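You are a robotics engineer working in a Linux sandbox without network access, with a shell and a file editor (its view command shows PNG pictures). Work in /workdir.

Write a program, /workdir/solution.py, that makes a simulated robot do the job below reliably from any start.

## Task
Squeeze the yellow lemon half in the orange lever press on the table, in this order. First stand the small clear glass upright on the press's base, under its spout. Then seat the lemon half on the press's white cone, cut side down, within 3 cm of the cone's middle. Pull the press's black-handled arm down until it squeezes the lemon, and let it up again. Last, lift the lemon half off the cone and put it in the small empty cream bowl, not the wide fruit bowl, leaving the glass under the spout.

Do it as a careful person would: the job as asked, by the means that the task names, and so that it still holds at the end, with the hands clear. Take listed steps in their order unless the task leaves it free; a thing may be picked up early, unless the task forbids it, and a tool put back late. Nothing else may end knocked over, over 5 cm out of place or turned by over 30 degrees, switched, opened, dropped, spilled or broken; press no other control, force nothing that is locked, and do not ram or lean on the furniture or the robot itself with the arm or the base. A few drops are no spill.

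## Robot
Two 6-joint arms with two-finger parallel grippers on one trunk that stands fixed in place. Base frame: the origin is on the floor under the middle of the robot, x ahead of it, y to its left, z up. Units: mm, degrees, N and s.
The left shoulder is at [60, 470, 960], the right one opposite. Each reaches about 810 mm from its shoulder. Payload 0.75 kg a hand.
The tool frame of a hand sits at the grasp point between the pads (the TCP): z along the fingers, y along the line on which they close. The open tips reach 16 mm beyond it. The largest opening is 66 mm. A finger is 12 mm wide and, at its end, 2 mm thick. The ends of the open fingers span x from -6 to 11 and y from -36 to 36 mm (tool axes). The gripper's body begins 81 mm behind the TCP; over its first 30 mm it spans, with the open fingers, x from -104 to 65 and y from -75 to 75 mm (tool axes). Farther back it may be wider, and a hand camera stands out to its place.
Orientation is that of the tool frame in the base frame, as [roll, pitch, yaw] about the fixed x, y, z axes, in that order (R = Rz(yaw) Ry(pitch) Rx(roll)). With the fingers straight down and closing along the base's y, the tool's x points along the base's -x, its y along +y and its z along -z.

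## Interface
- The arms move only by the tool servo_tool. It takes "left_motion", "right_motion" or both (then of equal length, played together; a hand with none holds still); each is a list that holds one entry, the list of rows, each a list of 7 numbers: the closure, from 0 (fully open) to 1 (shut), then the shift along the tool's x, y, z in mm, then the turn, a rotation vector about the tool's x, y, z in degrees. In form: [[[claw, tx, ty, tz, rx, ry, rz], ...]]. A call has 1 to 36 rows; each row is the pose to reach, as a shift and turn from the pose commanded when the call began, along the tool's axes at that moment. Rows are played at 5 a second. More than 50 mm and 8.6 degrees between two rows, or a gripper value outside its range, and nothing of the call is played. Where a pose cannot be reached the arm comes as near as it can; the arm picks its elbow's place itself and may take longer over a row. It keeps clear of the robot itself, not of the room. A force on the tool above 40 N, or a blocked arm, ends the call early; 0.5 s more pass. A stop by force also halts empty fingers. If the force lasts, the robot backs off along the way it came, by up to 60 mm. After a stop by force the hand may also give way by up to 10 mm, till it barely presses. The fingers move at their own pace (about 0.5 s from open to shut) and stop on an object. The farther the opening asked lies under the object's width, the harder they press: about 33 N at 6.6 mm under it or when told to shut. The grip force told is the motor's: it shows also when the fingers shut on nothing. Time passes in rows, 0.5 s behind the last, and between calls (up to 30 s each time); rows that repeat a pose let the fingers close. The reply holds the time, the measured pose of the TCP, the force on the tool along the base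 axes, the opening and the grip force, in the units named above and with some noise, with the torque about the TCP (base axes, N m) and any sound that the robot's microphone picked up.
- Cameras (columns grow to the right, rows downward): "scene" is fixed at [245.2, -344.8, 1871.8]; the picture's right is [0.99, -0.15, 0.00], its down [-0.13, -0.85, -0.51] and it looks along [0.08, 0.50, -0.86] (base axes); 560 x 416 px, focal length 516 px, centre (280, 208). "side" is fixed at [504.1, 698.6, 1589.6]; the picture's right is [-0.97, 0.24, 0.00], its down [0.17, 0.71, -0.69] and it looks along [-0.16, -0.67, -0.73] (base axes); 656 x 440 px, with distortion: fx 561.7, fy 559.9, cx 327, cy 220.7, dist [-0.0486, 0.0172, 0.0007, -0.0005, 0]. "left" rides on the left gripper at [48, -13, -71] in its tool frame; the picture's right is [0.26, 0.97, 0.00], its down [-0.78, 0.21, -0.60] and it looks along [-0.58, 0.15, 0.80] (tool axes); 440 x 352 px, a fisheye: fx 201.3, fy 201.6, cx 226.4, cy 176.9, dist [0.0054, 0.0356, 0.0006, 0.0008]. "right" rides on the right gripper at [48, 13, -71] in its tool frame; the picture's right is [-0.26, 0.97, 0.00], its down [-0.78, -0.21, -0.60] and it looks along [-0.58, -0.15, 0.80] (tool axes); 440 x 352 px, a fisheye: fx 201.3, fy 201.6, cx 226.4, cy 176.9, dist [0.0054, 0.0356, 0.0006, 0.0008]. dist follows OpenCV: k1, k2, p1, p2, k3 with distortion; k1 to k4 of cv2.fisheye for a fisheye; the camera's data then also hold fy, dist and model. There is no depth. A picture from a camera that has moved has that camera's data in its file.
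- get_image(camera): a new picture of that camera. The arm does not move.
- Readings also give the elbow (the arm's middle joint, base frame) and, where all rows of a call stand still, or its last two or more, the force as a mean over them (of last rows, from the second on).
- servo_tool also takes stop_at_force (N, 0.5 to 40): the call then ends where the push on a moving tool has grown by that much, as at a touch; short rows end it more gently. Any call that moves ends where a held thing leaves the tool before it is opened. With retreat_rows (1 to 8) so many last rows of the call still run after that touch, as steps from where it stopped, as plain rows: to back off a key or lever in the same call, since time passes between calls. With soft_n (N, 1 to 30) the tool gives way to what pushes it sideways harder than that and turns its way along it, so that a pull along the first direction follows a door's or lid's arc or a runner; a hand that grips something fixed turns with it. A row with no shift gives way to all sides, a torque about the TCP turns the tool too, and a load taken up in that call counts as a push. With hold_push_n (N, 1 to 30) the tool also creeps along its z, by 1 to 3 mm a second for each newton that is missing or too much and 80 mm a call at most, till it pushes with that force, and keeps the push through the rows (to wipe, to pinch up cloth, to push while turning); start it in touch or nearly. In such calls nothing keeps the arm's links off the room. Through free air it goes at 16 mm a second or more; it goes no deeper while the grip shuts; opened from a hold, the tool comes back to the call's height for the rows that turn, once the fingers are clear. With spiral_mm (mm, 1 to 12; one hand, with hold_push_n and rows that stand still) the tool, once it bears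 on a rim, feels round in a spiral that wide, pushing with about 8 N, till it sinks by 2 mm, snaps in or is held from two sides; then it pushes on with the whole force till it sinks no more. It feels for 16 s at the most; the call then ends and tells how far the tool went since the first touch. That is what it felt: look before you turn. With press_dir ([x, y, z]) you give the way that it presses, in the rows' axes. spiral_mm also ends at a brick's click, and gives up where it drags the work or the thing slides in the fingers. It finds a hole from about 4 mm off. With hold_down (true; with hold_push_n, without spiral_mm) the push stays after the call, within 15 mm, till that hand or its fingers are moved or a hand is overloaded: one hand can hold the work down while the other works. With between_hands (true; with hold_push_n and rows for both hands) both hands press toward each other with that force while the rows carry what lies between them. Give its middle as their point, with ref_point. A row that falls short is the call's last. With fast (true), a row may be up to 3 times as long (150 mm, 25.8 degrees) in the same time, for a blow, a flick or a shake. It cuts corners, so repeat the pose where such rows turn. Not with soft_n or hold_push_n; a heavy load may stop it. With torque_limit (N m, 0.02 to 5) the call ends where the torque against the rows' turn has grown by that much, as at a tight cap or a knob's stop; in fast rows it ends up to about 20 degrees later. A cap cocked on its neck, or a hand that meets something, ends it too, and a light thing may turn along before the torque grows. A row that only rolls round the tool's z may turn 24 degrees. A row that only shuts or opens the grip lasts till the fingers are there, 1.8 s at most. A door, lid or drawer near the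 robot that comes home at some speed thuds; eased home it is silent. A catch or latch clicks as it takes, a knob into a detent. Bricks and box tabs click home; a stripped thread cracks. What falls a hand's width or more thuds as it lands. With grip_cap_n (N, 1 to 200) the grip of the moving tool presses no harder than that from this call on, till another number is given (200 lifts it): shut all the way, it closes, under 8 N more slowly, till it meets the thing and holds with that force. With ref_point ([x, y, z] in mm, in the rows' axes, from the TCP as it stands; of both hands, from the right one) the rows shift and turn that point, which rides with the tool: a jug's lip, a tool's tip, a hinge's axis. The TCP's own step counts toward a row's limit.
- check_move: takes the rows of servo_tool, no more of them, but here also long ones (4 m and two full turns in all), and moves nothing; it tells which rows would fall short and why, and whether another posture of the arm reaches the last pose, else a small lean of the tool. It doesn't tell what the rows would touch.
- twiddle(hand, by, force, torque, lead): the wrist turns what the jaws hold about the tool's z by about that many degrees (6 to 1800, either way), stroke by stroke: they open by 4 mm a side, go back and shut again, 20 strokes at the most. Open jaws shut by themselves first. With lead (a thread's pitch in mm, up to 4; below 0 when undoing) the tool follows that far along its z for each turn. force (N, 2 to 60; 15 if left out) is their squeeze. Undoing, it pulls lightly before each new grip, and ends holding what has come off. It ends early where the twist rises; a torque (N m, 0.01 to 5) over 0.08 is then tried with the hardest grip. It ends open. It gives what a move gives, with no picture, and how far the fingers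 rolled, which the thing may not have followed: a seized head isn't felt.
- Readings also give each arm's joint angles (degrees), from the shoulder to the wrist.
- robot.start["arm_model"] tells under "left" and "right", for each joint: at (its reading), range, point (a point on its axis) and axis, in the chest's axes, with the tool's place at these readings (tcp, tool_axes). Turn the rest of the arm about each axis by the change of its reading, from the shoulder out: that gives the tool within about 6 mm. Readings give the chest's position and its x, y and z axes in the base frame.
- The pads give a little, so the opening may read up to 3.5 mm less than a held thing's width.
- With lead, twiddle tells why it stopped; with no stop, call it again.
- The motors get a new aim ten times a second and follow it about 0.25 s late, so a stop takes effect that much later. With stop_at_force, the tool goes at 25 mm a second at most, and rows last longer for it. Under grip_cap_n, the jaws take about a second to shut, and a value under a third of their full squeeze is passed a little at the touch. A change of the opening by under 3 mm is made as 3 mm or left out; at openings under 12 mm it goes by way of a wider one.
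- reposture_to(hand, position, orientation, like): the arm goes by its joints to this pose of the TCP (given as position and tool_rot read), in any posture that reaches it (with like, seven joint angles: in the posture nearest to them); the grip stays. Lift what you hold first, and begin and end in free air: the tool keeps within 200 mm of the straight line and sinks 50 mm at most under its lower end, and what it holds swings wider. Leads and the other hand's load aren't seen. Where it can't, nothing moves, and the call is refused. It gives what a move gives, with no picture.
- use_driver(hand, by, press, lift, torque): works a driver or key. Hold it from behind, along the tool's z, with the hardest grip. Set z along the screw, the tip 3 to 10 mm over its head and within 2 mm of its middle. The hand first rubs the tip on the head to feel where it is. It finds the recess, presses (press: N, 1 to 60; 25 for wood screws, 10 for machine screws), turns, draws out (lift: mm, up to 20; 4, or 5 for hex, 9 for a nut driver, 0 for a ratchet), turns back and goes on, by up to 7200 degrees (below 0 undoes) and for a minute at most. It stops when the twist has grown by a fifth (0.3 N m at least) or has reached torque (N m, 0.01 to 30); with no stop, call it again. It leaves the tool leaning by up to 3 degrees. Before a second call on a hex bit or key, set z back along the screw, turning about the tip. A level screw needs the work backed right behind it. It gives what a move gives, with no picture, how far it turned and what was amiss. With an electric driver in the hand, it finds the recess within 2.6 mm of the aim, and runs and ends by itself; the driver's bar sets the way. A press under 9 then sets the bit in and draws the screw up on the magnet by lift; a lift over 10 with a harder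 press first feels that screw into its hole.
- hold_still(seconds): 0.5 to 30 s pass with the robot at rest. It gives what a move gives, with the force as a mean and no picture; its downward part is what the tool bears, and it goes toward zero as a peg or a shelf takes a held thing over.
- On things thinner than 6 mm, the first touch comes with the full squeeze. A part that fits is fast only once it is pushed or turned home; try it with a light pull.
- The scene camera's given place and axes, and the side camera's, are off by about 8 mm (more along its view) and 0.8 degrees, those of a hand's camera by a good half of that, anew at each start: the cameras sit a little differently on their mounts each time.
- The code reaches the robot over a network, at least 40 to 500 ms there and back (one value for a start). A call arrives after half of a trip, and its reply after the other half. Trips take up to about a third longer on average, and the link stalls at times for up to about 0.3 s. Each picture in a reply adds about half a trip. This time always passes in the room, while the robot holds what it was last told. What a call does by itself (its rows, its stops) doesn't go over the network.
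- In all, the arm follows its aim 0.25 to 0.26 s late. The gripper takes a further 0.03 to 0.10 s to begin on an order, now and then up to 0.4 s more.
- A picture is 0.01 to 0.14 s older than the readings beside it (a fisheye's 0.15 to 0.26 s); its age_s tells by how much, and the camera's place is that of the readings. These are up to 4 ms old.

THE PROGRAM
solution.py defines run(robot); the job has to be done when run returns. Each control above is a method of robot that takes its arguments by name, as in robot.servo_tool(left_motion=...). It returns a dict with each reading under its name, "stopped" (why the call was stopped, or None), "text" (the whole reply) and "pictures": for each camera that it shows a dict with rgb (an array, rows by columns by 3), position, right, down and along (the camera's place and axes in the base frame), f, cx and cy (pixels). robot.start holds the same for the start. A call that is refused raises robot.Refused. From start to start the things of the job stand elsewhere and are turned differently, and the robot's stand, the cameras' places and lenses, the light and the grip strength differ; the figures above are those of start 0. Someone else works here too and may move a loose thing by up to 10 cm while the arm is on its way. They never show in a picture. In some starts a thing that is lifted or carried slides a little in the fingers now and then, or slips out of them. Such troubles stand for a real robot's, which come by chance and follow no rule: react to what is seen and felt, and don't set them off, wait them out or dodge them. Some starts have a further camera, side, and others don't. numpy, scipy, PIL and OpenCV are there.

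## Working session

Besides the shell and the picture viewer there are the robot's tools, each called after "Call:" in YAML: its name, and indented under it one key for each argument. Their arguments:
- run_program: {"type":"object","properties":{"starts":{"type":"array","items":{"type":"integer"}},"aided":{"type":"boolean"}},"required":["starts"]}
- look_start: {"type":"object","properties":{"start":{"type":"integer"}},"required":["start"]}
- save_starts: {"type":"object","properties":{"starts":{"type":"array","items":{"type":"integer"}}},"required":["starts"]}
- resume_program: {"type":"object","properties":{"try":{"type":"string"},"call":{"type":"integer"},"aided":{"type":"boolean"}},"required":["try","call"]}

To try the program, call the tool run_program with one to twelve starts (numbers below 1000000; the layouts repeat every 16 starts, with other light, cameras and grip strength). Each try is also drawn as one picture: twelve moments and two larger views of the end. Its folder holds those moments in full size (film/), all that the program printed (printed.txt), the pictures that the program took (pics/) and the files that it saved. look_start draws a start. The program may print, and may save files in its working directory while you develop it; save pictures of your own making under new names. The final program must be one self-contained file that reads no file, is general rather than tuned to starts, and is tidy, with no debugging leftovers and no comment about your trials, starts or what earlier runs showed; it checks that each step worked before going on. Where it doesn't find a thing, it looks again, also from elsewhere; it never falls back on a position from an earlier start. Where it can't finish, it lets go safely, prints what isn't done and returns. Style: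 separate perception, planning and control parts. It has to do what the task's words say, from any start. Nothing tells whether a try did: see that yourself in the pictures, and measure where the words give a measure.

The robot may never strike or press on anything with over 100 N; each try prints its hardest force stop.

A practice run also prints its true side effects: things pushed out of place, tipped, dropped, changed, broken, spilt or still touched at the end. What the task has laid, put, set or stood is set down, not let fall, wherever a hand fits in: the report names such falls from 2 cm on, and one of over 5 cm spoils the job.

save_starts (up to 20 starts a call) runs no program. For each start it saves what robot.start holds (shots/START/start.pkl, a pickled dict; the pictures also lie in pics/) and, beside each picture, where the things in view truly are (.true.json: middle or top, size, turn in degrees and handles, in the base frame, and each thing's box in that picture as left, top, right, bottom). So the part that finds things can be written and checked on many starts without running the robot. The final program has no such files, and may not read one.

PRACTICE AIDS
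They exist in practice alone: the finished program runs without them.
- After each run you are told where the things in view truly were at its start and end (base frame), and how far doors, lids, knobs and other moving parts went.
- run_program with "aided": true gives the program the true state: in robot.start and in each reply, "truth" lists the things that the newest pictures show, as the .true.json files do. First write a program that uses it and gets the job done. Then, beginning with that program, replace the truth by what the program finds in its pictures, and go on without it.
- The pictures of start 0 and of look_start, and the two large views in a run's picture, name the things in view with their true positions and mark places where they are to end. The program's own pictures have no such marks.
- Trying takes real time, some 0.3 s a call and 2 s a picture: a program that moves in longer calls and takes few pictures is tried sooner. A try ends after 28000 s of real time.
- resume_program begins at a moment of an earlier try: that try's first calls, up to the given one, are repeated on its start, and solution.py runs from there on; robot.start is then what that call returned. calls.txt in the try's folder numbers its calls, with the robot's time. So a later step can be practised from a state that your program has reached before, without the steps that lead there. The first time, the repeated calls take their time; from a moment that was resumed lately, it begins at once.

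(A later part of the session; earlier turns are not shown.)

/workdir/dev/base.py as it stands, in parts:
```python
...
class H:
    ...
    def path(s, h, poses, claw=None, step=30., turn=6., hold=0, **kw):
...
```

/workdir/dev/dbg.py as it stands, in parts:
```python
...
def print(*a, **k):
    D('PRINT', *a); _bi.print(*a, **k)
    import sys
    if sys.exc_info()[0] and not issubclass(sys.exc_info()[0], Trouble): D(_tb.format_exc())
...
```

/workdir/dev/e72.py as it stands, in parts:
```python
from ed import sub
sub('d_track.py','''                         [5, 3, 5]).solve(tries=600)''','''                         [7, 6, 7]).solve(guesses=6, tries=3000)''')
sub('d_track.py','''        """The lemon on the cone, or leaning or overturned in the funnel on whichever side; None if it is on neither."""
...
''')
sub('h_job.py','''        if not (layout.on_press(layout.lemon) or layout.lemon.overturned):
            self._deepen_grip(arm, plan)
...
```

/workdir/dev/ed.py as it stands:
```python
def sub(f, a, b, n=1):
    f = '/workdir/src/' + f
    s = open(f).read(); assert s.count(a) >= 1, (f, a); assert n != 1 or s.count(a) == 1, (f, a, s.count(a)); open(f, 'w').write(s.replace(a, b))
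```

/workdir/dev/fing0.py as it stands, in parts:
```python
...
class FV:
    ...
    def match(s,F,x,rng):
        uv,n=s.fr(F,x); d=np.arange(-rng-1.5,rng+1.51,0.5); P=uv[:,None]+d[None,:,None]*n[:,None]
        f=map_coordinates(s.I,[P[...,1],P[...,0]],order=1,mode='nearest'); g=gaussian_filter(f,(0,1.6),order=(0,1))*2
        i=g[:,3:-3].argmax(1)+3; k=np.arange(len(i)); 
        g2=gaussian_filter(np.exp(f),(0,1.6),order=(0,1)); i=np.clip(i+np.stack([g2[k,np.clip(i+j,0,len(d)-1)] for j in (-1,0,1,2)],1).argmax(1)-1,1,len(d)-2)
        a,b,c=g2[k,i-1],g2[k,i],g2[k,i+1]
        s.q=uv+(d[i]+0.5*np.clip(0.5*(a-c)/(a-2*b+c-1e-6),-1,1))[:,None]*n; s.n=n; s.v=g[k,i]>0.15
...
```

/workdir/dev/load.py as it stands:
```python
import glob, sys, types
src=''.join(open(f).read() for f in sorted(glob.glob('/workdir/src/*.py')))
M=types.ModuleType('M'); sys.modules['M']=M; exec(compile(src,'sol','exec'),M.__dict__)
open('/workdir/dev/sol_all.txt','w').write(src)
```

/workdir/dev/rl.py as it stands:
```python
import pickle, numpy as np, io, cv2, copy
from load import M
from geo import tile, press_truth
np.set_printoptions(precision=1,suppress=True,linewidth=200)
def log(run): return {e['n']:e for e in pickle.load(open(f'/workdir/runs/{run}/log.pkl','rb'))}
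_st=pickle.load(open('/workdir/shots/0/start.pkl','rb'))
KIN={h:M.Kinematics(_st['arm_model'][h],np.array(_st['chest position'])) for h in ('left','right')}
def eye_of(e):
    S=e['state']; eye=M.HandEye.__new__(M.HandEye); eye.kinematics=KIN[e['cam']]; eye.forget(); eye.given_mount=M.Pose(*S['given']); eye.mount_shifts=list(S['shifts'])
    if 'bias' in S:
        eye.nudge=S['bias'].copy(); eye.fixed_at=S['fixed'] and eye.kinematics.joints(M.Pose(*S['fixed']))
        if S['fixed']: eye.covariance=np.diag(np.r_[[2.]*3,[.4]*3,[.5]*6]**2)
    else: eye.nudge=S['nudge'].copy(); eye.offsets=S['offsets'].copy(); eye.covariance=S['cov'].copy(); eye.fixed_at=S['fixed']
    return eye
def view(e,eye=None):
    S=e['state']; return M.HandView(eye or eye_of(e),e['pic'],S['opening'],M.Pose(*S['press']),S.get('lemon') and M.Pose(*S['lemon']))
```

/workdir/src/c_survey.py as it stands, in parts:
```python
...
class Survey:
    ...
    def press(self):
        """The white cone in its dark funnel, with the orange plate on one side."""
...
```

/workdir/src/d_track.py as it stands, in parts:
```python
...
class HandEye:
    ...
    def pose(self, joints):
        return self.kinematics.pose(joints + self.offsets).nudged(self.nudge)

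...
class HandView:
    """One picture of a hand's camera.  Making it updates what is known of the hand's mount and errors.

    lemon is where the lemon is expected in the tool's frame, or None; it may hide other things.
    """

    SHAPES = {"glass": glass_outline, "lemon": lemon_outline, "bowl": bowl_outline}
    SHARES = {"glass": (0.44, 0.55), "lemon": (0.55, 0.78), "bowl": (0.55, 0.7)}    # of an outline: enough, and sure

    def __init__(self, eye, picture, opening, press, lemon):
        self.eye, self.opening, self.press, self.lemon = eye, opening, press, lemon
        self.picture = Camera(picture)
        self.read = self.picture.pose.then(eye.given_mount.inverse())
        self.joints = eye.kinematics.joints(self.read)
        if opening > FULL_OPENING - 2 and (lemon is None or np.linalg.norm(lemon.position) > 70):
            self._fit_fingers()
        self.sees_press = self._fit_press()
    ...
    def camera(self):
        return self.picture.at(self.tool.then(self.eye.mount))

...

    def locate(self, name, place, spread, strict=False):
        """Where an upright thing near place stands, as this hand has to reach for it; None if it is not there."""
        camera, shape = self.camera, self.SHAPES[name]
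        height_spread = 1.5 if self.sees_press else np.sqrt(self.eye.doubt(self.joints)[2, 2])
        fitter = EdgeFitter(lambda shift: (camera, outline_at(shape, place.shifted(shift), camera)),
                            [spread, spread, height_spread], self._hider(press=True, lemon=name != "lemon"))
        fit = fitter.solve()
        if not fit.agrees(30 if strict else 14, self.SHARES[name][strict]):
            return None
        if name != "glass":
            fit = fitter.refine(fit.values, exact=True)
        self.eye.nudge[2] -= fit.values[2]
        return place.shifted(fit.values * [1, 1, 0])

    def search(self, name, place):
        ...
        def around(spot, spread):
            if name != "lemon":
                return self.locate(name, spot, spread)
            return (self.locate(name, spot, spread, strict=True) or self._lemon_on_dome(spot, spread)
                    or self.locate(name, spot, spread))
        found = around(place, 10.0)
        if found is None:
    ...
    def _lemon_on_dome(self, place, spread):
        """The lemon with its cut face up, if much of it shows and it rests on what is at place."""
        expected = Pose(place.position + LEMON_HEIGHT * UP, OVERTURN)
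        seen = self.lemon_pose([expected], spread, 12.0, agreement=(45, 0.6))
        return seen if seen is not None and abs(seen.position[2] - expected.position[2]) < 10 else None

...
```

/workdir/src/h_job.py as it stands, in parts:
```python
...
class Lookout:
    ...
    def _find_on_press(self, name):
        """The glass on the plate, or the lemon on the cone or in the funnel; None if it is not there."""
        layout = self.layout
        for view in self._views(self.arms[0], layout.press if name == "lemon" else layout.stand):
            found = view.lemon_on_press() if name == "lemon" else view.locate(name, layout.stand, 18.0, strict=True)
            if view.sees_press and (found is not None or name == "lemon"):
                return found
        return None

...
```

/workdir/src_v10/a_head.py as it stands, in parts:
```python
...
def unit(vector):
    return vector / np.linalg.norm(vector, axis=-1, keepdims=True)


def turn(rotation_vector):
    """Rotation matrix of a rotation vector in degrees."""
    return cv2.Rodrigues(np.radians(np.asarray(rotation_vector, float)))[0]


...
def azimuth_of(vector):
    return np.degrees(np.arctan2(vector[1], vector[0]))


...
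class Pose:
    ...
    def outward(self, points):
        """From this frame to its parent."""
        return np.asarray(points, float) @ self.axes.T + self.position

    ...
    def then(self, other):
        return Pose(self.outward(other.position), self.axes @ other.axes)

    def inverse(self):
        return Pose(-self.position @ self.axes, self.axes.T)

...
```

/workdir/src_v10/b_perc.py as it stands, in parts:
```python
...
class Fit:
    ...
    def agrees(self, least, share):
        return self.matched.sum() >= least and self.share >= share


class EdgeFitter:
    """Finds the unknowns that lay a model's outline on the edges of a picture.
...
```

```bash
cd /workdir/dev && cat > t85.py <<'EOF'
import glob, pickle, numpy as np, cv2, os, re, sys
from load import M
from rl import log, view
FITS=[]
_s=M.EdgeFitter.solve
def s2(self,*a,**k):
    f=_s(self,*a,**k); FITS.append(f); return f
M.EdgeFitter.solve=s2
rng=np.random.default_rng(0); out=[]
runs=sorted(glob.glob('/workdir/runs/03[46]_start*'))[int(sys.argv[1])::2]
for d in runs:
    run=os.path.basename(d); L=log(run); txt=open(d+'/dbg.txt').read().split('\n'); seen={}
    for i,l in enumerate(txt[:-1]):
        m=re.match(r'  #(\d+) view press',l)
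        if not m or not txt[i+1].startswith('     locate lemon'): continue
        e=L[int(m.group(1))]; T=e['truth']; t=T['lemon half']
        if 'lemon half' not in e['fresh'] or t['centre'][2]>766 : continue
        key=(tuple(t['centre']),); seen[key]=seen.get(key,0)+1
        if seen[key]>(9 if t['tilt']>90 else 3): continue
        v=view(e)
        pv=np.array(T['citrus press arm']['pivot'][:2]); st=np.array(T['juice spout stand']['top'][:2]); u=M.unit(pv-st)
        P=M.Pose(np.r_[(pv-82*u+st+117*u)/2,745.],M.turn(M.azimuth_of(u)*M.UP))
        c=v.press.then(P.inverse()).outward(t['centre']); dist=np.linalg.norm(c-v.camera.pose.position)
        if dist>260 and t['tilt']>90: continue
        place=M.Pose(np.r_[c[:2]+rng.normal(0,5,2),745.]); n0=v.eye.nudge.copy()
        v.locate('lemon',place,10.0); a=FITS[-1]; v.eye.nudge=n0
        r=v._lemon_on_dome(place,10.0); b=FITS[-1]
        print(run[4:],e['n'],'tilt',t['tilt'],'d',round(dist),f'dome {a.matched.sum()}/{a.shown.sum()} {a.share:.2f} s{a.score:.0f} | over {b.matched.sum()}/{b.shown.sum()} {b.share:.2f} s{b.score:.0f}', r is not None, flush=True)
EOF
(OMP_NUM_THREADS=1 python3 t85.py 0 > /tmp/a.txt &  OMP_NUM_THREADS=1 python3 t85.py 1 > /tmp/b.txt; wait); cat /tmp/a.txt /tmp/b.txt > /tmp/c.txt; wc -l /tmp/c.txt; awk '$4>90' /tmp/c.txt; echo; awk '$4<90' /tmp/c.txt | sort -k14,14nr | head -25; echo;  awk '$4<90' /tmp/c.txt | sort -k9,9n | head -8
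```

```text
141 /tmp/c.txt
start433 46 tilt 168 d 180 dome 27/56 0.48 s10 | over 98/117 0.84 s88 True
start433 49 tilt 168 d 183 dome 18/56 0.32 s-3 | over 38/54 0.70 s29 False
start433 51 tilt 168 d 225 dome 21/57 0.37 s2 | over 78/87 0.90 s72 True
start433 142 tilt 154 d 188 dome 25/55 0.45 s8 | over 86/89 0.97 s82 True
start433 144 tilt 154 d 205 dome 30/54 0.56 s16 | over 105/117 0.90 s96 True
start435 49 tilt 168 d 177 dome 28/56 0.50 s11 | over 86/87 0.99 s85 True
start435 51 tilt 168 d 196 dome 37/56 0.66 s25 | over 86/87 0.99 s84 True
start435 55 tilt 168 d 196 dome 30/56 0.54 s17 | over 81/87 0.93 s76 True
start435 143 tilt 169 d 183 dome 39/55 0.71 s30 | over 103/115 0.90 s96 True
start435 146 tilt 169 d 204 dome 36/55 0.65 s24 | over 100/115 0.87 s92 True
start440 57 tilt 168 d 167 dome 28/55 0.51 s11 | over 85/87 0.98 s83 True
start440 59 tilt 168 d 174 dome 19/56 0.34 s-2 | over 76/89 0.85 s69 True
start440 157 tilt 168 d 182 dome 32/55 0.58 s17 | over 109/117 0.93 s104 True
start440 160 tilt 168 d 194 dome 49/55 0.89 s43 | over 113/113 1.00 s112 True
start440 163 tilt 168 d 183 dome 32/55 0.58 s20 | over 111/117 0.95 s107 True
start440 165 tilt 168 d 190 dome 34/56 0.61 s21 | over 116/117 0.99 s115 True
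start445 46 tilt 168 d 163 dome 25/55 0.45 s7 | over 102/115 0.89 s95 True
start445 50 tilt 168 d 184 dome 28/56 0.50 s10 | over 86/87 0.99 s84 True
start445 152 tilt 180 d 170 dome 36/54 0.67 s26 | over 107/115 0.93 s103 True
start445 154 tilt 180 d 198 dome 45/55 0.82 s40 | over 114/115 0.99 s113 True
start445 156 tilt 180 d 167 dome 42/56 0.75 s34 | over 107/115 0.93 s103 True
start445 158 tilt 180 d 196 dome 48/55 0.87 s43 | over 109/115 0.95 s106 True
start445 160 tilt 180 d 165 dome 43/54 0.80 s36 | over 109/115 0.95 s106 True
start445 162 tilt 180 d 109 dome 29/54 0.54 s15 | over 98/110 0.89 s92 True
start445 164 tilt 180 d 167 dome 43/56 0.77 s36 | over 106/115 0.92 s101 True
start445 166 tilt 180 d 195 dome 45/55 0.82 s39 | over 111/115 0.97 s109 True
start445 168 tilt 180 d 173 dome 41/54 0.76 s33 | over 110/115 0.96 s107 True
start445 182 tilt 168 d 165 dome 33/39 0.85 s28 | over 96/109 0.88 s88 True
start445 185 tilt 168 d 174 dome 35/55 0.64 s24 | over 105/117 0.90 s99 True
start445 187 tilt 168 d 194 dome 36/54 0.67 s27 | over 112/115 0.97 s110 True
start434 46 tilt 168 d 170 dome 34/55 0.62 s23 | over 103/117 0.88 s95 True
start434 49 tilt 168 d 189 dome 20/56 0.36 s1 | over 84/87 0.97 s82 True
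start434 142 tilt 154 d 193 dome 41/55 0.75 s32 | over 111/111 1.00 s109 True
start434 144 tilt 154 d 203 dome 46/55 0.84 s39 | over 109/109 1.00 s106 True
start434 146 tilt 154 d 175 dome 47/54 0.87 s43 | over 103/105 0.98 s99 True
start434 148 tilt 154 d 116 dome 28/55 0.51 s9 | over 90/105 0.86 s80 True
start434 150 tilt 154 d 175 dome 49/54 0.91 s45 | over 105/107 0.98 s102 True
start437 152 tilt 168 d 154 dome 0/0 0.00 s0 | over 0/0 0.00 s0 False
start437 154 tilt 168 d 195 dome 0/0 0.00 s0 | over 0/0 0.00 s0 False
start437 183 tilt 168 d 158 dome 0/0 0.00 s0 | over 2/2 1.00 s2 False
start437 185 tilt 168 d 200 dome 11/11 1.00 s9 | over 24/26 0.92 s21 False
start437 219 tilt 168 d 158 dome 0/0 0.00 s0 | over 3/3 1.00 s3 False
start437 221 tilt 168 d 199 dome 0/0 0.00 s0 | over 25/25 1.00 s23 False
start437 250 tilt 168 d 166 dome 5/5 1.00 s2 | over 19/19 1.00 s18 False
start437 252 tilt 168 d 206 dome 14/19 0.74 s11 | over 38/38 1.00 s36 False
start442 50 tilt 168 d 177 dome 26/56 0.46 s8 | over 110/117 0.94 s106 True
start442 54 tilt 168 d 176 dome 20/55 0.36 s1 | over 84/87 0.97 s82 True
start442 58 tilt 168 d 176 dome 18/55 0.33 s-3 | over 82/87 0.94 s79 True
start442 146 tilt 168 d 171 dome 30/55 0.55 s16 | over 110/117 0.94 s106 True
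start442 148 tilt 168 d 185 dome 31/56 0.55 s17 | over 115/117 0.98 s113 True
start447 47 tilt 168 d 179 dome 32/56 0.57 s20 | over 108/117 0.92 s102 True
start447 50 tilt 168 d 185 dome 11/55 0.20 s-12 | over 68/87 0.78 s58 True
start447 54 tilt 168 d 186 dome 11/55 0.20 s-13 | over 68/87 0.78 s58 True
start447 140 tilt 168 d 179 dome 39/54 0.72 s30 | over 114/115 0.99 s113 True
start447 142 tilt 168 d 201 dome 39/54 0.72 s29 | over 110/111 0.99 s109 True

start437 36 tilt 0 d 182 dome 55/55 1.00 s54 | over 67/105 0.64 s42 False
start433 69 tilt 0 d 196 dome 60/60 1.00 s59 | over 53/90 0.59 s32 False
start447 70 tilt 0 d 182 dome 55/55 1.00 s54 | over 53/90 0.59 s30 False
start442 74 tilt 0 d 178 dome 47/47 1.00 s46 | over 52/90 0.58 s28 False
start4006 78 tilt 0 d 165 dome 50/50 1.00 s49 | over 51/90 0.57 s28 False
start437 50 tilt 0 d 162 dome 52/52 1.00 s51 | over 51/90 0.57 s28 False
start4006 46 tilt 0 d 173 dome 36/36 1.00 s34 | over 37/66 0.56 s15 False
start400 42 tilt 0 d 167 dome 51/51 1.00 s50 | over 47/90 0.52 s21 False
start4006 63 tilt 0 d 190 dome 56/56 1.00 s56 | over 55/109 0.50 s24 False
start4007 28 tilt 0 d 186 dome 54/54 1.00 s53 | over 53/105 0.50 s22 False
start4007 42 tilt 0 d 169 dome 41/43 0.95 s40 | over 45/90 0.50 s19 False
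start445 66 tilt 0 d 180 dome 55/55 1.00 s55 | over 45/90 0.50 s19 False
start440 38 tilt 0 d 175 dome 54/54 1.00 s52 | over 53/111 0.48 s19 False
start434 66 tilt 0 d 192 dome 60/60 1.00 s60 | over 42/90 0.47 s14 False
start433 25 tilt 0 d 177 dome 55/55 1.00 s54 | over 52/113 0.46 s14 False
start440 76 tilt 0 d 187 dome 45/45 1.00 s44 | over 44/95 0.46 s14 False
start4007 30 tilt 0 d 123 dome 53/53 1.00 s53 | over 44/97 0.45 s12 False
start4007 59 tilt 0 d 179 dome 55/55 1.00 s53 | over 51/113 0.45 s16 False
start4007 44 tilt 0 d 175 dome 54/54 1.00 s54 | over 49/111 0.44 s13 False
start411 49 tilt 0 d 186 dome 55/55 1.00 s55 | over 50/113 0.44 s13 False
start400 28 tilt 0 d 190 dome 56/56 1.00 s55 | over 47/109 0.43 s12 False
start4006 81 tilt 0 d 179 dome 55/55 1.00 s49 | over 48/111 0.43 s12 False
start447 27 tilt 0 d 177 dome 55/55 1.00 s55 | over 49/113 0.43 s13 False
start400 44 tilt 0 d 175 dome 55/55 1.00 s55 | over 47/113 0.42 s9 False
start4006 32 tilt 0 d 176 dome 55/55 1.00 s52 | over 47/113 0.42 s8 False

start412 38 tilt 0 d 130 dome 47/54 0.87 s43 | over 12/52 0.23 s-10 False
start437 27 tilt 0 d 185 dome 49/55 0.89 s45 | over 44/113 0.39 s5 False
start400 46 tilt 0 d 122 dome 49/54 0.91 s46 | over 11/49 0.22 s-9 False
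start435 76 tilt 0 d 124 dome 50/55 0.91 s46 | over 18/47 0.38 s2 False
start4006 48 tilt 0 d 127 dome 50/54 0.93 s47 | over 17/53 0.32 s-4 False
start4006 34 tilt 0 d 128 dome 51/54 0.94 s49 | over 16/52 0.31 s-3 False
start434 71 tilt 0 d 124 dome 51/54 0.94 s49 | over 15/83 0.18 s-20 False
start4007 42 tilt 0 d 169 dome 41/43 0.95 s40 | over 45/90 0.50 s19 False
```

```bash
cd /workdir/dev && cat > e_c12b.py <<'EOF'
from ed import sub
sub('d_track.py', '''    SHARES = {"glass": (0.44, 0.55), "lemon": (0.55, 0.78), "bowl": (0.55, 0.7)}    # of an outline: enough, and sure
''', '''    SHARES = {"glass": 0.44, "lemon": 0.55, "bowl": 0.55}       # how much of an outline has to show
''')
sub('d_track.py', '''    def locate(self, name, place, spread, strict=False):''', '''    def locate(self, name, place, spread, agreement=None):''')
sub('d_track.py', '''        if not fit.agrees(30 if strict else 14, self.SHARES[name][strict]):''', '''        if not fit.agrees(*(agreement or (14, self.SHARES[name]))):''')
sub('d_track.py', '''            if name != "lemon":
                return self.locate(name, spot, spread)
            return (self.locate(name, spot, spread, strict=True) or self._lemon_on_dome(spot, spread)
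                    or self.locate(name, spot, spread))
''', '''            overturned = self._lemon_on_dome(spot, spread) if name == "lemon" else None
            return overturned or self.locate(name, spot, spread)
''')
sub('d_track.py', '''agreement=(45, 0.6))
        return seen if''', '''agreement=(45, 0.72))
        return seen if''')
sub('h_job.py', '''view.locate(name, layout.stand, 18.0, strict=True)''', '''view.locate(name, layout.stand, 18.0, (30, 0.55))''')
EOF
python3 e_c12b.py; grep -n "strict" ../src/*.py fake.py; cd ..; python3 dev/lint.py; cat src/e_plan.py src/f_grasp.py
```

```text
fake.py:47:        def locate(v,name,place,spread,strict=False): t=getattr(T,name); return t if t.distance(place)<3*spread else None
unused ['_', 'run']
# ======================================================================================
# Planning: the room that an arm has
# ======================================================================================

@dataclass
class Layout:
    """Where the things are believed to be; glass, lemon and bowl by the middle of their undersides."""
    press: Pose
    glass: Pose = None
    lemon: Pose = None
    bowl: Pose = None
    clutter: np.ndarray = field(default_factory=lambda: np.zeros((0, 2)))
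    free_spots: list = field(default_factory=list)
    corners: np.ndarray = None      # of the table's top

    @property
    def stand(self):
        return Pose(self.press.outward(STAND))

    @property
    def cone(self):
        return Pose(self.press.outward(CONE_TOP * UP))

    def supported(self, place):
        """Place, upright on the plate or on the table under it."""
        x, y, _ = self.press.inward(place.position)
        on_plate = PLATE_FRONT < x < PLATE_BACK and abs(y) < PLATE_SIDE
        return Pose(np.r_[place.position[:2], TABLE_Z + on_plate * PLATE_TOP])

    def from_edge(self, position):
        return cv2.pointPolygonTest(self.corners.astype(np.float32), position[:2].tolist(), True)

    def fall_risk(self, position):
        """How badly a fall from there may end: the worse the higher it is, near the table's edge or over the glass."""
        near_glass = np.interp(np.linalg.norm((position - self.glass.position)[:2]), [60, 120], [3.0, 0.0])
        near_edge = np.interp(self.from_edge(position), [-30, 30, 130], [8.0, 3.0, 0.0])
        return (position[2] - TABLE_Z + 40) * (1 + near_edge + near_glass)

    @staticmethod
    def on_press(lemon):
        return lemon.position[2] > TABLE_Z + 100

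    def seated(self, lemon):
        return lemon is not None and lemon.distance(self.cone) < 8 and lemon.lean < 15

    def in_bowl(self, lemon):
        return np.linalg.norm((lemon.position - self.bowl.position)[:2]) < 45

    def lever(self, lean):
        """The lever's frame at a lean from the vertical: origin at the pivot, z along the lever, y along the hinge."""
        return self.press.then(Pose(PIVOT, turn([0, -lean, 0])))


def box_distance(points, low, high):
    beyond = np.maximum(np.subtract(low, points), np.subtract(points, high))
    return np.linalg.norm(np.maximum(beyond, 0), axis=-1) + np.minimum(beyond.max(-1), 0)


def section(points):
    """Radius and height of points about the z axis."""
    return np.stack([np.hypot(points[..., 0], points[..., 1]), points[..., 2]], -1)


def drum_distance(points, radius, low, high):
    return box_distance(section(points), [-radius, low], [radius, high])


def rod_distance(points, start, end, radius):
    along = end - start
    share = np.clip((points - start) @ along / (along @ along), 0, 1)
    return np.linalg.norm(points - start - share[..., None] * along, axis=-1) - radius


def bowl_distance(points):
    return np.min([rod_distance(section(points), start, end, 2.5) for start, end in zip(BOWL_WALL, BOWL_WALL[1:])], 0)


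def cone_distance(points):
    radius, height = np.moveaxis(section(points), -1, 0)
    return np.maximum(0.83 * (height - CONE_TOP) + 0.55 * (radius - 3), radius - DISC_RADIUS)


class Room:
    """Distances to the things of a layout, except those that a move is meant to touch."""

    PLATFORM = [-400.0, -900.0, 785.0], [185.0, 900.0, 835.0]
    LOW_CLUTTER, TALL_CLUTTER = 42.0, 80.0
    GLASS_SPARE = 8.0       # the glass is hard to see and easy to tip

    def __init__(self, layout, ignore=(), wary=False):
        self.layout, self.ignore = layout, ignore
        self.clutter_height = self.TALL_CLUTTER if wary else self.LOW_CLUTTER
        self.clutter = cKDTree(layout.clutter) if len(layout.clutter) else None

    def distances(self, points, platform_shift=0.0):
        layout = self.layout
        local, lever = layout.press.inward(points), layout.lever(LEVER_REST).inward(points)
        parts = {
            "table": lambda: points[..., 2] - TABLE_Z,
            "platform": lambda: box_distance(points - platform_shift, *self.PLATFORM),
            "plate": lambda: box_distance(local, [PLATE_FRONT, -PLATE_SIDE, 0], [PLATE_BACK, PLATE_SIDE, PLATE_TOP]),
            "body": lambda: drum_distance(local, 61, 0, FUNNEL_FLOOR),
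            "funnel": lambda: box_distance(section(local), [62, FUNNEL_FLOOR], [FUNNEL_RADIUS, FUNNEL_TOP]),
            "cone": lambda: np.maximum(cone_distance(local), FUNNEL_FLOOR - local[..., 2]),
            "spout": lambda: rod_distance(local, SPOUT_ROOT, SPOUT_TIP, 7.5),
            "post": lambda: rod_distance(local, PIVOT * [1, 0, 0], PIVOT, 18),
            "lever": lambda: np.minimum(rod_distance(lever, 0 * UP, LEVER_LENGTH * UP, 11),
                                        box_distance(lever, [-26, -24, 58], [0, 24, 108]))}
        if layout.glass is not None:
            parts["glass"] = lambda: drum_distance(layout.glass.inward(points), GLASS_RIM + self.GLASS_SPARE,
                                                   0, GLASS_HEIGHT + self.GLASS_SPARE)
        if layout.lemon is not None:
            parts["lemon"] = lambda: drum_distance(layout.lemon.inward(points), LEMON_RADIUS, 0, LEMON_HEIGHT)
        if layout.bowl is not None:
            parts["bowl"] = lambda: bowl_distance(layout.bowl.inward(points))
        return np.min([distance() for name, distance in parts.items() if name not in self.ignore], 0)

    def clutter_distances(self, points):
        above = points[..., 2] - TABLE_Z - self.clutter_height
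        distances, low = np.full(above.shape, np.inf), above < 20
        if self.clutter is not None:
            distances[low] = np.maximum(self.clutter.query(points[low][:, :2])[0] - 5, above[low])
        return distances


def box_points(low, high, step):
    """Points on the faces of a box."""
    axes = [np.linspace(a, b, int(np.ceil((b - a) / step)) + 1) for a, b in zip(low, high)]
    points = np.array(list(itertools.product(*axes)))
    return points[np.any((points == low) | (points == high), 1)]


GRIPPER_BODY = np.r_[box_points([-50, -75, -111], [30, 75, -81], 30), box_points([30, -35, -105], [65, 35, -70], 35),
                     box_points([-112, -25, -135], [-50, 25, -93], 22)]


def hand_points(opening):
    """Points on the wedge-shaped fingers and the gripper's body, in the tool's frame."""
    back, across, out, side = (grid.ravel() for grid in np.meshgrid(
        [0.0, 10, 20, 31, 42, 54, 66, 80], [0, 1], [0, 0.5, 1], [-1, 1]))
    x = np.where(across, 7 + 0.17 * back, -4 - 0.13 * back)
    y = side * (opening / 2 + out * np.minimum(2 + 0.62 * back, 40))
    return np.r_[np.c_[x, y, TIP_REACH - back], GRIPPER_BODY]


def tool_axes(azimuth, tilt):
    """Fingers that lean by tilt from straight down toward azimuth, and close along a level line."""
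    return turn([0, 0, azimuth]) @ turn([0, -tilt, 0]) @ OVERTURN


def straight_way(poses, step=22.0, swing=5.0):
    """Poses at short steps along the straight lines through the given ones."""
    way = [poses[0]]
    for start, end in zip(poses, poses[1:]):
        count, nudge = int(start.steps_to(end, step, swing)) + 1, start.nudge_to(end)
        way += [start.nudged(nudge * (k + 1) / count) for k in range(count)]
    return way


class Reach:
    """Judges and finds ways for one arm; all poses are true ones."""

    ENOUGH_MARGIN = 14.0

    def __init__(self, eye):
        self.eye, self.kinematics, self.joints, self.pose = eye, eye.kinematics, eye.joints, eye.pose

    def clearances(self, path, room, points):
        """The distances of the arm from the room and from its clutter, at each of a path of postures."""
        shift, spots, links = self.eye.nudge[:3], [], []
        for joints in path:
            pose = self.pose(joints)
            wrist = pose.outward(-self.kinematics.hand * UP)
            spots.append(pose.outward(points))
            links.append(np.r_[np.linspace(pose.outward(-135 * UP), wrist, 3),
                               np.linspace(wrist, self.kinematics.elbow(joints) + shift, 8)])
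        spots = np.array(spots)
        return (np.minimum(room.distances(spots, shift).min(1), room.distances(np.array(links), shift).min(1) - 37),
                room.clutter_distances(spots).min(1))

    def merit(self, poses, room, points, enough_clearance=22.0):
        """How well the arm can follow straight lines through poses, from 0 to 1; below 0 it cannot."""
        if self.kinematics.margin([self.joints(pose) for pose in poses[:1]]) < 0:
            return -1.0
        path = [self.joints(pose) for pose in straight_way(poses, 30.0, 12.0)]
        margin = min(self.kinematics.margin(path) / self.ENOUGH_MARGIN, 1.0)
        if margin < 0:
            return -1.0
        clearance, clutter = np.min(self.clearances(path, room, points), 1)
        if clearance < 0:
            return -1.0
        return (min(clearance / enough_clearance, 1.0) ** 0.6 * margin ** 0.3
                * np.interp(clutter, [-12, 12], [0.25, 1.0]))

    def joint_way(self, postures):
        """Postures at short steps along the lines in joint space through the given ones."""
        way = [postures[0]]
        for start, end in zip(postures, postures[1:]):
            count = int(np.max(np.abs(end - start) / [3.0, 3.0, 4.0, 8.0, 5.0, 8.0])) + 1
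            way += list(np.linspace(start, end, count + 1)[1:])
        return way

    def _stopovers(self, pose):
        """Postures above pose and drawn back from it, where a way may turn."""
        inward = unit((self.kinematics.shoulder - pose.position) * [1, 1, 0])
        shifts = [rise * UP + back * way for rise, back, way in (
            (70, 0, inward), (0, 90, inward), (60, 70, -heading(0)), (150, 60, inward), (200, 170, inward))]
        postures = [self.joints(pose.shifted(shift)) for shift in shifts]
        return [joints for joints in postures if self.kinematics.margin(joints) > 0]

    def _midways(self, start, goal):
        """Postures between two poses and beside the line that joins them, no higher than the higher of them."""
        nudge = start.nudge_to(goal)
        aside = unit(np.cross(nudge[:3], UP) + 1e-9)
        postures = [self.joints(start.nudged(share * nudge).shifted(side * aside + (level - share) * nudge[2] * UP))
                    for share in (0.3, 0.5, 0.7) for side in (-120, -60, 0, 60, 120) for level in (0.0, 0.5, 1.0)]
        return [joints for joints in postures if self.kinematics.margin(joints) > 0]

    def free_way(self, start, goal, room, points, load=None):
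        """A way of postures from start to goal that keeps clear of the room, or None.

        It is the shortest one or, with a load at that point of the tool, the one where a slip would do least harm.
        It may be cramped only near an end that is cramped itself.
        """
        def cost(way):
            return len(way) if load is None else sum(room.layout.fall_risk(self.pose(q).outward(load)) for q in way)
        turns = [leave + arrive for leave in [[]] + [[joints] for joints in self._stopovers(self.pose(start))]
                 for arrive in [[]] + [[joints] for joints in self._stopovers(goal)]]
        if load is not None:
            turns += [[joints] for joints in self._midways(self.pose(start), goal)]
        best = -np.inf, None
        for way in sorted((self.joint_way([start, *turn_at, self.joints(goal)]) for turn_at in turns), key=cost):
            solid, clutter = self.clearances(way, room, points)
            clearances, places = np.minimum(solid, clutter + 25), np.array([self.pose(q).position for q in way])
            wanted = np.min([min(0.8 * clearances[end], clearances[end] - 2)
                             + 0.15 * np.linalg.norm(places - places[end], axis=1) for end in (0, -1)], 0)
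            spare = np.min(clearances - np.minimum(wanted, 30))
            if spare >= 0:
                return way
            if spare > best[0] and np.all(clearances > np.minimum(wanted - 4, 10)):
                best = spare, way
        return best[1]


# ======================================================================================
# Planning: how to take hold of each thing and where to let it go
# ======================================================================================

PINCH_OPENING = 30.0
GATE_GAP = 35.0         # from this far beside the plate, the glass's foot is clear of it
DEEP_GRIP = 53.0        # a narrower grip holds the lemon too high on its dome
SEAT_TILTS, ANY_TILTS = (52, 48, 56, 44), (40, 52, 28, 16, 4, 64, 76, -8)
FLIP_TILTS = (76, 70, 64, 58, 52, 40, 28, 16, 4, -8, -20)
AZIMUTHS = np.arange(-130.0, 131.0, 10.0)
LEMON_POINTS = np.concatenate([LEMON_RADIUS * np.cos(angle) * heading_ring(16) + LEMON_HEIGHT * np.sin(angle) * UP
                               for angle in (0.0, 0.5, 1.0)])


@dataclass
class Plan:
    """A way of true poses that ends in a grip or a release, and its merit; none is possible below 0."""
    merit: float = -1.0
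    grasp: "Grasp" = None
    azimuth: float = 0.0
    way: list = None


def best_plan(plans):
    return max(plans, key=lambda plan: plan.merit, default=Plan())


def forward_of(tool):
    """The level direction in which the fingers lean."""
    return unit(np.cross(tool.axes[:, 1], UP))


def backed(tool, back, rise=0.0):
    return tool.shifted(rise * UP - back * forward_of(tool))


@dataclass
class Grasp:
    """The tool's pose relative to the middle of a thing's underside, for the azimuth 0."""
    tool: Pose

    @staticmethod
    def holding(held):
        """The grasp in which a thing lies at the pose held in the tool's frame."""
        tool = held.inverse()
        return Grasp(Pose(np.zeros(3), turn(-azimuth_of(forward_of(tool)) * UP)).then(tool))

    @property
    def tilt(self):
        return np.degrees(np.arctan2(self.tool.axes[0, 2], -self.tool.axes[2, 2]))

    @property
    def from_below(self):
        return abs(self.tilt) > 90

    def differs_from(self, other):
        return self.tool.steps_to(other.tool, 5.0, 5.0) > 1

    def at(self, place, azimuth):
        return place.then(Pose(np.zeros(3), turn(azimuth * UP))).then(self.tool)


def overlook_pose(reach, target, swing=0.0):
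    """From where the hand's camera has a wide view around a place on the table."""
    offset = (target - reach.kinematics.shoulder) * [1, 1, 0]
    distance, azimuth = np.linalg.norm(offset), azimuth_of(offset) + swing
    back = max(230.0, distance - 400)
    return Pose(target * [1, 1, 0] + (TABLE_Z + 290) * UP - back * heading(azimuth),
                tool_axes(azimuth, np.degrees(np.arctan2(back + 65, 255)) - 34))


def rim_grasp(tilt, side):
    """A pinch on the glass's wall, with the pads leaning as the wall does."""
    lean = np.degrees(np.arctan2(GLASS_RIM - GLASS_FOOT, GLASS_HEIGHT))
    position = np.array([-4 * np.sin(np.radians(tilt)), side * (GLASS_RIM - 1), GLASS_HEIGHT - 8])
    return Grasp(Pose(position, turn([-side * lean, 0, 0]) @ tool_axes(0, tilt)))


def glass_points(grasp):
    ring = heading_ring(12)
    return grasp.tool.inward(np.concatenate([(GLASS_FOOT + 1 + share * (GLASS_RIM - GLASS_FOOT)) * ring
                                             + share * GLASS_HEIGHT * UP for share in (0, 0.5, 1)]))


def glass_pick_way(grasp, place, azimuth):
    """From where the hand looks at the glass, by a place right above the rim, to the pinch."""
    pinch = grasp.at(place, azimuth)
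    rise = 45 if place.position[2] < TABLE_Z + 5 else 26
    return [backed(pinch, 70, rise + 35), backed(pinch, 12, rise), pinch]


def glass_gates(layout, goal):
    """Places from which the glass may go straight to goal, each with how well it is liked.

    A glass that slips out over the plate's edge tips, so it had best cross that edge once and square-on.
    """
    if goal.position[2] < TABLE_Z + 5:
        return [(goal, 1.0)]
    x, y, z = layout.press.inward(goal.position)
    gates = [x, -PLATE_SIDE - GATE_GAP, z], [x, PLATE_SIDE + GATE_GAP, z], [PLATE_FRONT - GATE_GAP, y, z]
    square = min((Pose(layout.press.outward(gate)) for gate in gates), key=layout.glass.distance)
    on_plate = layout.glass.position[2] > TABLE_Z + 5
    return [(goal if on_plate else square, 1.0), (Pose(layout.press.outward([x - 42, y, z])), 0.85)]


def glass_carry_way(grasp, start, gate, goal, azimuth, lift):
    """From start low over the table to the gate, lower still from there on, and last down onto goal."""
    lifted = start.shifted((TABLE_Z + lift + grasp.tool.position[2] - start.position[2]) * UP)
    stops = (gate, TABLE_Z + lift - goal.position[2]), (gate, 15), (goal, 15), (goal, 0)
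    return [lifted] + [grasp.at(place.shifted(rise * UP), azimuth) for place, rise in stops]


def plan_glass_carry(reach, layout, goal, grasp, start):
    room = Room(layout, ("glass", "table", "plate"))
    points = np.r_[hand_points(4.0), glass_points(grasp)]
    first, best = azimuth_of(forward_of(start)), Plan()
    for azimuth in sorted(AZIMUTHS[np.abs(AZIMUTHS - first) < 75], key=lambda azimuth: abs(azimuth - first)):
        standing = grasp.at(goal, azimuth)
        ending = min(reach.merit([standing, standing.drawn_back(60)], room, hand_points(16.0)),
                     reach.merit([standing.shifted(15 * UP)], room, points))
        for (gate, liking), lift in itertools.product(glass_gates(layout, goal), (33.0, 54.0)):
            liking *= (1 - abs(azimuth - first) / 900) * (1 - (lift - 33) / 150)
            if ending > 0 and ending * liking > best.merit:
                way = glass_carry_way(grasp, start, gate, goal, azimuth, lift)
                merit = min(ending, reach.merit(way, room, points)) * liking
                best = best_plan([best, Plan(merit, grasp, azimuth, way)])
    return best


def plan_glass_pick(reach, layout, goal):
    """How to take the glass so that it can be stood at goal."""
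    room, points, best = Room(layout, ("glass",)), hand_points(PINCH_OPENING), Plan()
    for tilt, side in itertools.product((38, 46, 30, 22), (-1, 1)):
        grasp = rim_grasp(tilt, side)
        ways = {azimuth: glass_pick_way(grasp, layout.glass, azimuth) for azimuth in AZIMUTHS}
        picks = [Plan(reach.merit(way, room, points), grasp, azimuth, way) for azimuth, way in ways.items()]
        for pick in sorted(picks, key=lambda plan: -plan.merit)[:6]:
            if pick.merit > max(best.merit, 0):
                pick.merit = min(pick.merit, plan_glass_carry(reach, layout, goal, grasp, pick.way[-1]).merit)
                best = best_plan([best, pick])
    return best


def dome_grasp(tilt, gap):
    """A grip across the lemon's widest part, with the fingertips gap above its cut face."""
    axes = tool_axes(0, tilt)
    lowest_corner = min((axes @ [x, 0.0, TIP_REACH] for x in (-4.0, 7.0)), key=lambda corner: corner[2])
    return Grasp(Pose(np.array([3.0 * np.sin(np.radians(tilt)) / 0.79, 0.0, gap]) - lowest_corner, axes))


def face_grasp(tilt):
    """A grip across the cut edge of a lemon that lies on its dome."""
    axes = tool_axes(0, tilt - 180)
    return Grasp(Pose((RIND_EDGE + 2) * UP - axes @ [1.5, 0.0, 3.0], axes))


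def lemon_pick_way(grasp, place, azimuth):
    grip = grasp.at(place, azimuth)
    if place.overturned:
        near = backed(grip.drawn_back(32), 8)
        return [backed(near, 35, 60), near, grip]
    if Layout.on_press(place):
        over = backed(grip, 0, max(10.0, 17 - grasp.tool.outward(TIP_REACH * UP)[2]))
        return [backed(over, 70, 35), backed(over, 10, 12), over, grip]
    return [backed(grip, 55, 85), backed(grip, 22, 32), grip]


def plan_lemon_pick(reach, layout, tilts, rate_grasp):
    """How to take the lemon, with one of the tilts to its own axis; rate_grasp(grasp) rates what comes after."""
    on_press, overturned = layout.on_press(layout.lemon), layout.lemon.overturned
    room = Room(layout, ("lemon", "cone") if overturned else ("lemon", "cone", "table"), wary=overturned)
    points, best = hand_points(FULL_OPENING), Plan()
    gap = -4.0 if layout.seated(layout.lemon) else 3.5 if on_press else 1.5
    for tilt in (tilt for tilt in tilts if on_press or overturned or tilt <= 56):
        grasp, picks = face_grasp(tilt) if overturned else dome_grasp(tilt, gap), []
        for azimuth in np.arange(-135.0, 136.0, 5.0):
            way = lemon_pick_way(grasp, layout.lemon, azimuth)
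            slant = abs(way[-1].axes[2, 1])
            if slant < 0.3:
                merit = reach.merit(way, room, points, 9.0 if on_press or overturned else 22.0) * (1 - slant)
                if overturned:
                    merit *= np.interp(room.clutter_distances(way[-1].outward(GRIPPER_BODY)).min(), [-5, 12], [0.2, 1])
                picks.append(Plan(merit, grasp, azimuth, way))
        pick = best_plan(picks)
        if pick.merit > max(best.merit, 0):
            pick.merit = min(pick.merit, rate_grasp(grasp))
            best = best_plan([best, pick])
    return best


def plan_lemon_seat(reach, layout, grasp):
    room, points = Room(layout, ("lemon", "cone", "funnel", "body")), hand_points(FULL_OPENING)
    seats = {azimuth: grasp.at(layout.cone, azimuth) for azimuth in AZIMUTHS}
    ways = {azimuth: [backed(seat, 75, 40), backed(seat, 8, 16), seat] for azimuth, seat in seats.items()}
    straight = azimuth_of(layout.cone.position - reach.kinematics.shoulder)
    return best_plan(Plan(reach.merit(way, room, points) * (1 - abs(azimuth - straight) / 400), grasp, azimuth, way)
                     for azimuth, way in ways.items())


def lowest_release(grasp, tilt, in_bowl):
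    """The tool at a tilt, as low as it can hold the lemon over a place, and how far the lemon then still sinks."""
    leaning = turn([0, grasp.tilt - tilt, 0])
    lemon = Pose(LEMON_MIDDLE - leaning @ LEMON_MIDDLE, leaning)
    tool = lemon.then(grasp.tool)
    solids = (lemon.outward(LEMON_POINTS), 0.5), (tool.outward(hand_points(FULL_OPENING)), 3.0)
    distance = bowl_distance if in_bowl else lambda points: points[:, 2]
    height = 70.0
    while all(distance(points + (height - 1) * UP).min() >= spare for points, spare in solids):
        height -= 1
    at_rest = in_bowl * (BOWL_FLOOR + 1) + lemon.overturned * (LEMON_HEIGHT - 2 * LEMON_MIDDLE[2])
    return Grasp(tool.shifted(height * UP)), height - at_rest


def rated_releases(grasp, in_bowl):
    """The ways to hold the lemon when letting go, the best liked first.

    Over the table, an overturned lemon is swung as far upright as the hand can go, which stands it on its edge.
    """
    righting, rated = grasp.from_below and not in_bowl, []
    for tilt in (-42.0, -34.0, -26.0) if righting else np.arange(0.0, 56.0, 5.0):
        (release, drop), lean = lowest_release(grasp, tilt, in_bowl), abs(grasp.tilt - tilt)
        if righting:
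            rated.append((np.interp(lean, [68, 80, 90, 180], [1.0, 0.8, 0.35, 0.25]), release))
        elif min(lean, abs(180 - lean)) <= 42 and drop <= 30:
            rated.append((np.interp(drop, [0, 18, 22, 30], [1.0, 0.85, 0.4, 0.1]), release))
    return sorted(rated, key=lambda entry: -entry[0])


def plan_lemon_lay(reach, layout, goal, grasp):
    """How to lay the lemon down at goal, which is the bowl or a spot on the table."""
    in_bowl = goal is layout.bowl
    righting = grasp.from_below and not in_bowl
    room = Room(layout, ("lemon", "table", "bowl") if in_bowl else ("lemon", "table"), wary=righting)
    points, best, straight = hand_points(FULL_OPENING), Plan(), azimuth_of(goal.position - reach.kinematics.shoulder)
    for (liking, release), swing in itertools.product(rated_releases(grasp, in_bowl), range(0, 136, 15)):
        for azimuth in {straight - swing, straight + swing}:
            if liking * (1 - swing / 600) > best.merit and (righting or swing <= 90):
                way = lemon_lay_way(release, goal, azimuth, in_bowl)
                poses = way + tipping_way(way[-1]) if righting else way
                merit = reach.merit(poses, room, points) * liking * (1 - swing / 600)
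                best = best_plan([best, Plan(merit, release, azimuth, way)])
    return best


def lemon_lay_way(release, goal, azimuth, in_bowl):
    """To the bowl it begins on one side, where the lemon does not hide the bowl from the camera."""
    down = release.at(goal, azimuth)
    first = backed(down, -30, 115).shifted(70 * heading(azimuth - 90)) if in_bowl else backed(down, 0, 90)
    return [first, backed(down, 0, 65), down]


def tipping_way(down):
    """Loosely held and pressed down and on like this, a lemon that stands on its edge tips onto its cut face."""
    return [backed(down, 0, -5), backed(down, -32, -15)]


def handle_grip(swing, slant, flip):
    """The tool's pose on the handle in the lever's frame; it comes from the side, swung to the front and slanted up."""
    along = turn(swing * UP) @ turn([slant, 0, 0]) @ [0.0, -1.0, 0.0]
    closing = flip * unit(np.cross(UP, along))
    return Pose(HANDLE_AT * UP + 6 * along, np.c_[np.cross(closing, along), closing, along])


def plan_lever(reach, layout):
    """The grip on the handle with which the arm can follow the whole stroke."""
    room, points, plans = Room(layout, ("lever",)), hand_points(FULL_OPENING), []
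    for option in itertools.product(np.arange(0, 61, 10), np.arange(0, 51, 10), (-1, 1)):
        grip = handle_grip(*option)
        stroke = [layout.lever(lean).then(grip) for lean in np.linspace(LEVER_REST, 92.0, 7)]
        way = [stroke[0].drawn_back(65), stroke[0]]
        plans.append(Plan(reach.merit(way + stroke[1:], room, points), Grasp(grip), way=way))
    return best_plan(plans)


def spots_by_liking(layout, spots):
    """Those of the spots that are clear of the job's things, the nearest to the plate's front corner first."""
    room, corner = Room(layout, ("table", "lemon")), Pose(layout.press.outward([PLATE_FRONT - 40, -PLATE_SIDE - 30, 0]))
    return sorted((spot for spot in spots if room.distances(spot.position[None] + 15 * UP)[0] > 55),
                  key=corner.distance)


def best_spot(spots, rate):
    """The first of the spots that rates well, or else the best one; None if none will do."""
    best = 0.0, None
    for spot in spots:
        best = max(best, (rate(spot), spot), key=lambda entry: entry[0])
        if best[0] > 0.75:
            break
    return best[1]


def spot_for_lemon(reach, layout):
    """A free spot from which the arm can well take the lemon to seat it."""
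    return best_spot(spots_by_liking(layout, layout.free_spots)[:40], lambda spot: plan_lemon_pick(
        reach, replace(layout, lemon=spot), SEAT_TILTS[1:2], lambda _: 1.0).merit)


def spot_for_righting(reach, layout):
    """A spot where the arm has room to swing an overturned lemon upright, and to take it anew if it rolls back."""
    def rate(spot):
        merit = plan_lemon_lay(reach, layout, spot, face_grasp(FLIP_TILTS[2])).merit
        rolled_back = replace(layout, lemon=Pose(spot.position + LEMON_HEIGHT * UP, OVERTURN))
        return merit if merit < 0.3 else merit * np.interp(
            plan_lemon_pick(reach, rolled_back, FLIP_TILTS[3:4], lambda _: 1.0).merit, [0, 0.8], [0.6, 1.0])
    inner = [spot for spot in layout.free_spots if layout.from_edge(spot.position) > 100]
    return best_spot(spots_by_liking(layout, inner or layout.free_spots), rate)
```

```bash
cd /workdir && cat src/g_arm.py
```

```text
# ======================================================================================
# Control: one arm
# ======================================================================================

class Trouble(Exception):
    """A step did not come off; name tells the thing that has to be searched for anew, if any."""

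    def __init__(self, reason, name=None):
        super().__init__(reason)
        self.name = name


class Arm:
    """Moves a soft arm through true poses.

    Friction makes each joint stop short of its aim, on the side that it came from, so the aim leads
    the joint by half its play in its sense of motion.  The shoulder also sags, and its play grows,
    as the hand reaches out.  trims takes up what remains, for either sense of each joint.
    """

    HALF_PLAY = np.array([0.17, 0.40, 0.42, 0.15, 0.22, 0.15])
    SHOULDER = np.array([0.0, 1.0, 0.0, 0.0, 0.0, 0.0])
    EASE_FROM = np.array([0.3, 0.8, -0.6, 0.5, -0.6, 0.5])
    EASE_RELAX = np.array([0.6, 0.0, 0.6, 0.0, 0.0, 0.0])

    def __init__(self, robot, side):
        self.robot, self.side = robot, side
        self.kinematics = Kinematics(robot.start["arm_model"][side], np.array(robot.start["chest position"], float))
        self._take(robot.start)
        self.eye = HandEye(self.kinematics, self.read, robot.start["pictures"][side])
        self.reach = Reach(self.eye)
        self.home, self.aim = self.read, self.read
        self.sense, self.trims, self.turning_points = np.zeros(6), np.zeros((2, 6)), self.joints
        self.closure, self.gripping = 0.0, False
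        self.eased_to, self.eases = None, 0
        self.lemon = None       # the pose of the lemon in the tool's frame while the hand holds it

    def _take(self, reply):
        axes = Rotation.from_euler("xyz", reply[self.side + "_tool_rot"], degrees=True).as_matrix()
        self.read = Pose(np.array(reply[self.side + "_position"], float), axes)
        self.joints = self.kinematics.joints(self.read)
        self.opening = float(reply[self.side + "_grip_width"])
        self.force = np.array(reply[self.side + "_wrist_force"], float)

    @property
    def pose(self):
        return self.eye.pose(self.joints)

    def _aim_for(self, joints):
        change = joints - self.turning_points
        moving = (change * self.sense > 0) | (np.abs(change) > 0.04)
        self.sense = np.where(moving, np.sign(change), self.sense)
        self.turning_points = np.where(moving, joints, self.turning_points)
        return self.kinematics.pose(joints + self._lead(joints, self.sense))

    def _radius(self, joints):
        return np.linalg.norm((self.kinematics.pose(joints).position - self.kinematics.shoulder)[:2])

    def _play_of(self, joints):
        return self.HALF_PLAY + 0.0015 * self._radius(joints) * self.SHOULDER

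    def _lead(self, joints, sense):
        """How far the aim has to lie from joints; a sense of 0 gives the middle of the play."""
        sag = (0.0031 * self._radius(joints) - 0.4) * self.SHOULDER
        return sag + sense * self._play_of(joints) + (self.trims[0] * (1 - sense) + self.trims[1] * (1 + sense)) / 2

    def _send(self, aims, **options):
        """Sends the aims in as few calls as their limits allow."""
        aims, self.eased_to = straight_way([self.aim] + aims, 45.0, 7.0)[1:], None
        while aims:
            rows, back = [], self.aim.inverse()
            while aims and len(rows) < 36 and (not rows or np.linalg.norm(rows[-1][4:]) < 100):
                last = aims.pop(0)
                step = back.then(last)
                rows.append(np.r_[self.closure, step.position, turn_vector(step.axes)].tolist())
            reply = self.robot.servo_tool(**{self.side + "_motion": [rows]}, **options)
            self._take(reply)
            self.aim = last
            if reply["stopped"]:
                self.aim, self.sense = self.read, np.zeros(6)
                raise Trouble(f"the {self.side} arm was stopped: {reply['stopped']}")

    def follow(self, path, touching=False, **options):
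        """Goes through a path of postures.  With touching, falling short is not taken for sag."""
        if self.kinematics.margin(path[-1]) < -8:
            raise Trouble("a pose is out of reach")
        self.turning_points, self.eases = self.joints, 0
        aims = [self._aim_for(joints) for joints in path]
        self._send(aims + aims[-1:], **options)
        if not touching:
            self._learn(path[-1])

    def move(self, *poses, step=20.0, **options):
        """Goes along straight lines."""
        self.follow([self.reach.joints(pose) for pose in straight_way([self.pose, *poses], step)[1:]], **options)

    def _room_and_points(self, layout):
        if self.lemon is None:
            return Room(layout), hand_points(self.opening)
        return Room(layout, ("lemon",)), np.r_[hand_points(self.opening), self.lemon.outward(LEMON_POINTS)]

    def can_move(self, goal, layout):
        return self.reach.merit([self.pose, goal], *self._room_and_points(layout)) > 0.5

    def travel(self, goal, layout):
        """Goes to goal by some way that is free."""
        load = self.lemon and self.lemon.position
        way = self.reach.free_way(self.joints, goal, *self._room_and_points(layout), load)
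        if way is None:
            raise Trouble("there is no free way")
        self.follow(way[1:])

    def ease_to(self, pose):
        """A short, exact move.  Every joint comes in from the same side each time, so that its friction repeats."""
        goal, sense = self.reach.joints(pose), -np.sign(self.EASE_FROM)
        start = goal + self.EASE_FROM
        ramp = [joints + self._lead(joints, sense) for joints in np.linspace(start, goal, 4)]
        rest = ramp[-1] - self.EASE_RELAX * sense * self._play_of(goal)
        aims = [start + self._lead(start, -sense)] * 3 + ramp + [ramp[-1]] * 2 + [rest]
        self._send([self.kinematics.pose(aim) for aim in aims])
        self.sense, self.eased_to, self.eases = sense, goal, self.eases + 1

    def nod(self, rise):
        """Raises or lowers the hand by the shoulder alone, while friction holds all other joints where they are."""
        aim, goal = self.kinematics.joints(self.aim), self.joints.copy()
        self.sense[1] = np.sign(rise)
        aims = []
        for share in np.linspace(0, 1, 3 + int(abs(rise) / 3))[1:]:
            goal[1] = self.joints[1] + share * np.degrees(rise / self._radius(self.joints))
            aim[1] = goal[1] + self._lead(goal, self.sense)[1]
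            aims.append(self.kinematics.pose(aim))
        self._send(aims + aims[-1:])

    def relax(self):
        """Takes the aim back to where the arm is, so that it does not spring on when a touch ends."""
        self.sense = np.zeros(6)
        self._send([self.kinematics.pose(self.joints + self._lead(self.joints, self.sense))])

    def _learn(self, goal, gain=1.0):
        shares = np.array([np.interp(self.sense, [-1, 0, 1], weights) for weights in ([0.8, 0, 0.3], [0.3, 0, 0.8])])
        self.trims = np.clip(self.trims + gain * shares * (goal - self.joints), -2.0, 2.0)

    def open_to(self, opening):
        self.closure = float(np.clip(1 - opening / FULL_OPENING, 0, 1))
        self.lemon, self.gripping = None, False
        self._send([self.aim] * 3)

    def grip(self, force):
        self.closure, self.gripping = 1.0, True
        self._send([self.aim] * 6, grip_cap_n=force)

    def look(self, layout):
        picture = self.robot.get_image(camera=self.side)["pictures"][self.side]
        lemon = self.lemon or (layout.lemon and self.pose.inverse().then(layout.lemon))
        view = HandView(self.eye, picture, self.opening, layout.press, lemon)
        self.read, self.joints = view.read, view.joints
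        if self.eased_to is not None:
            self._learn(self.eased_to, max(1 / self.eases, 0.25))
        self.eased_to = None
        return view
```

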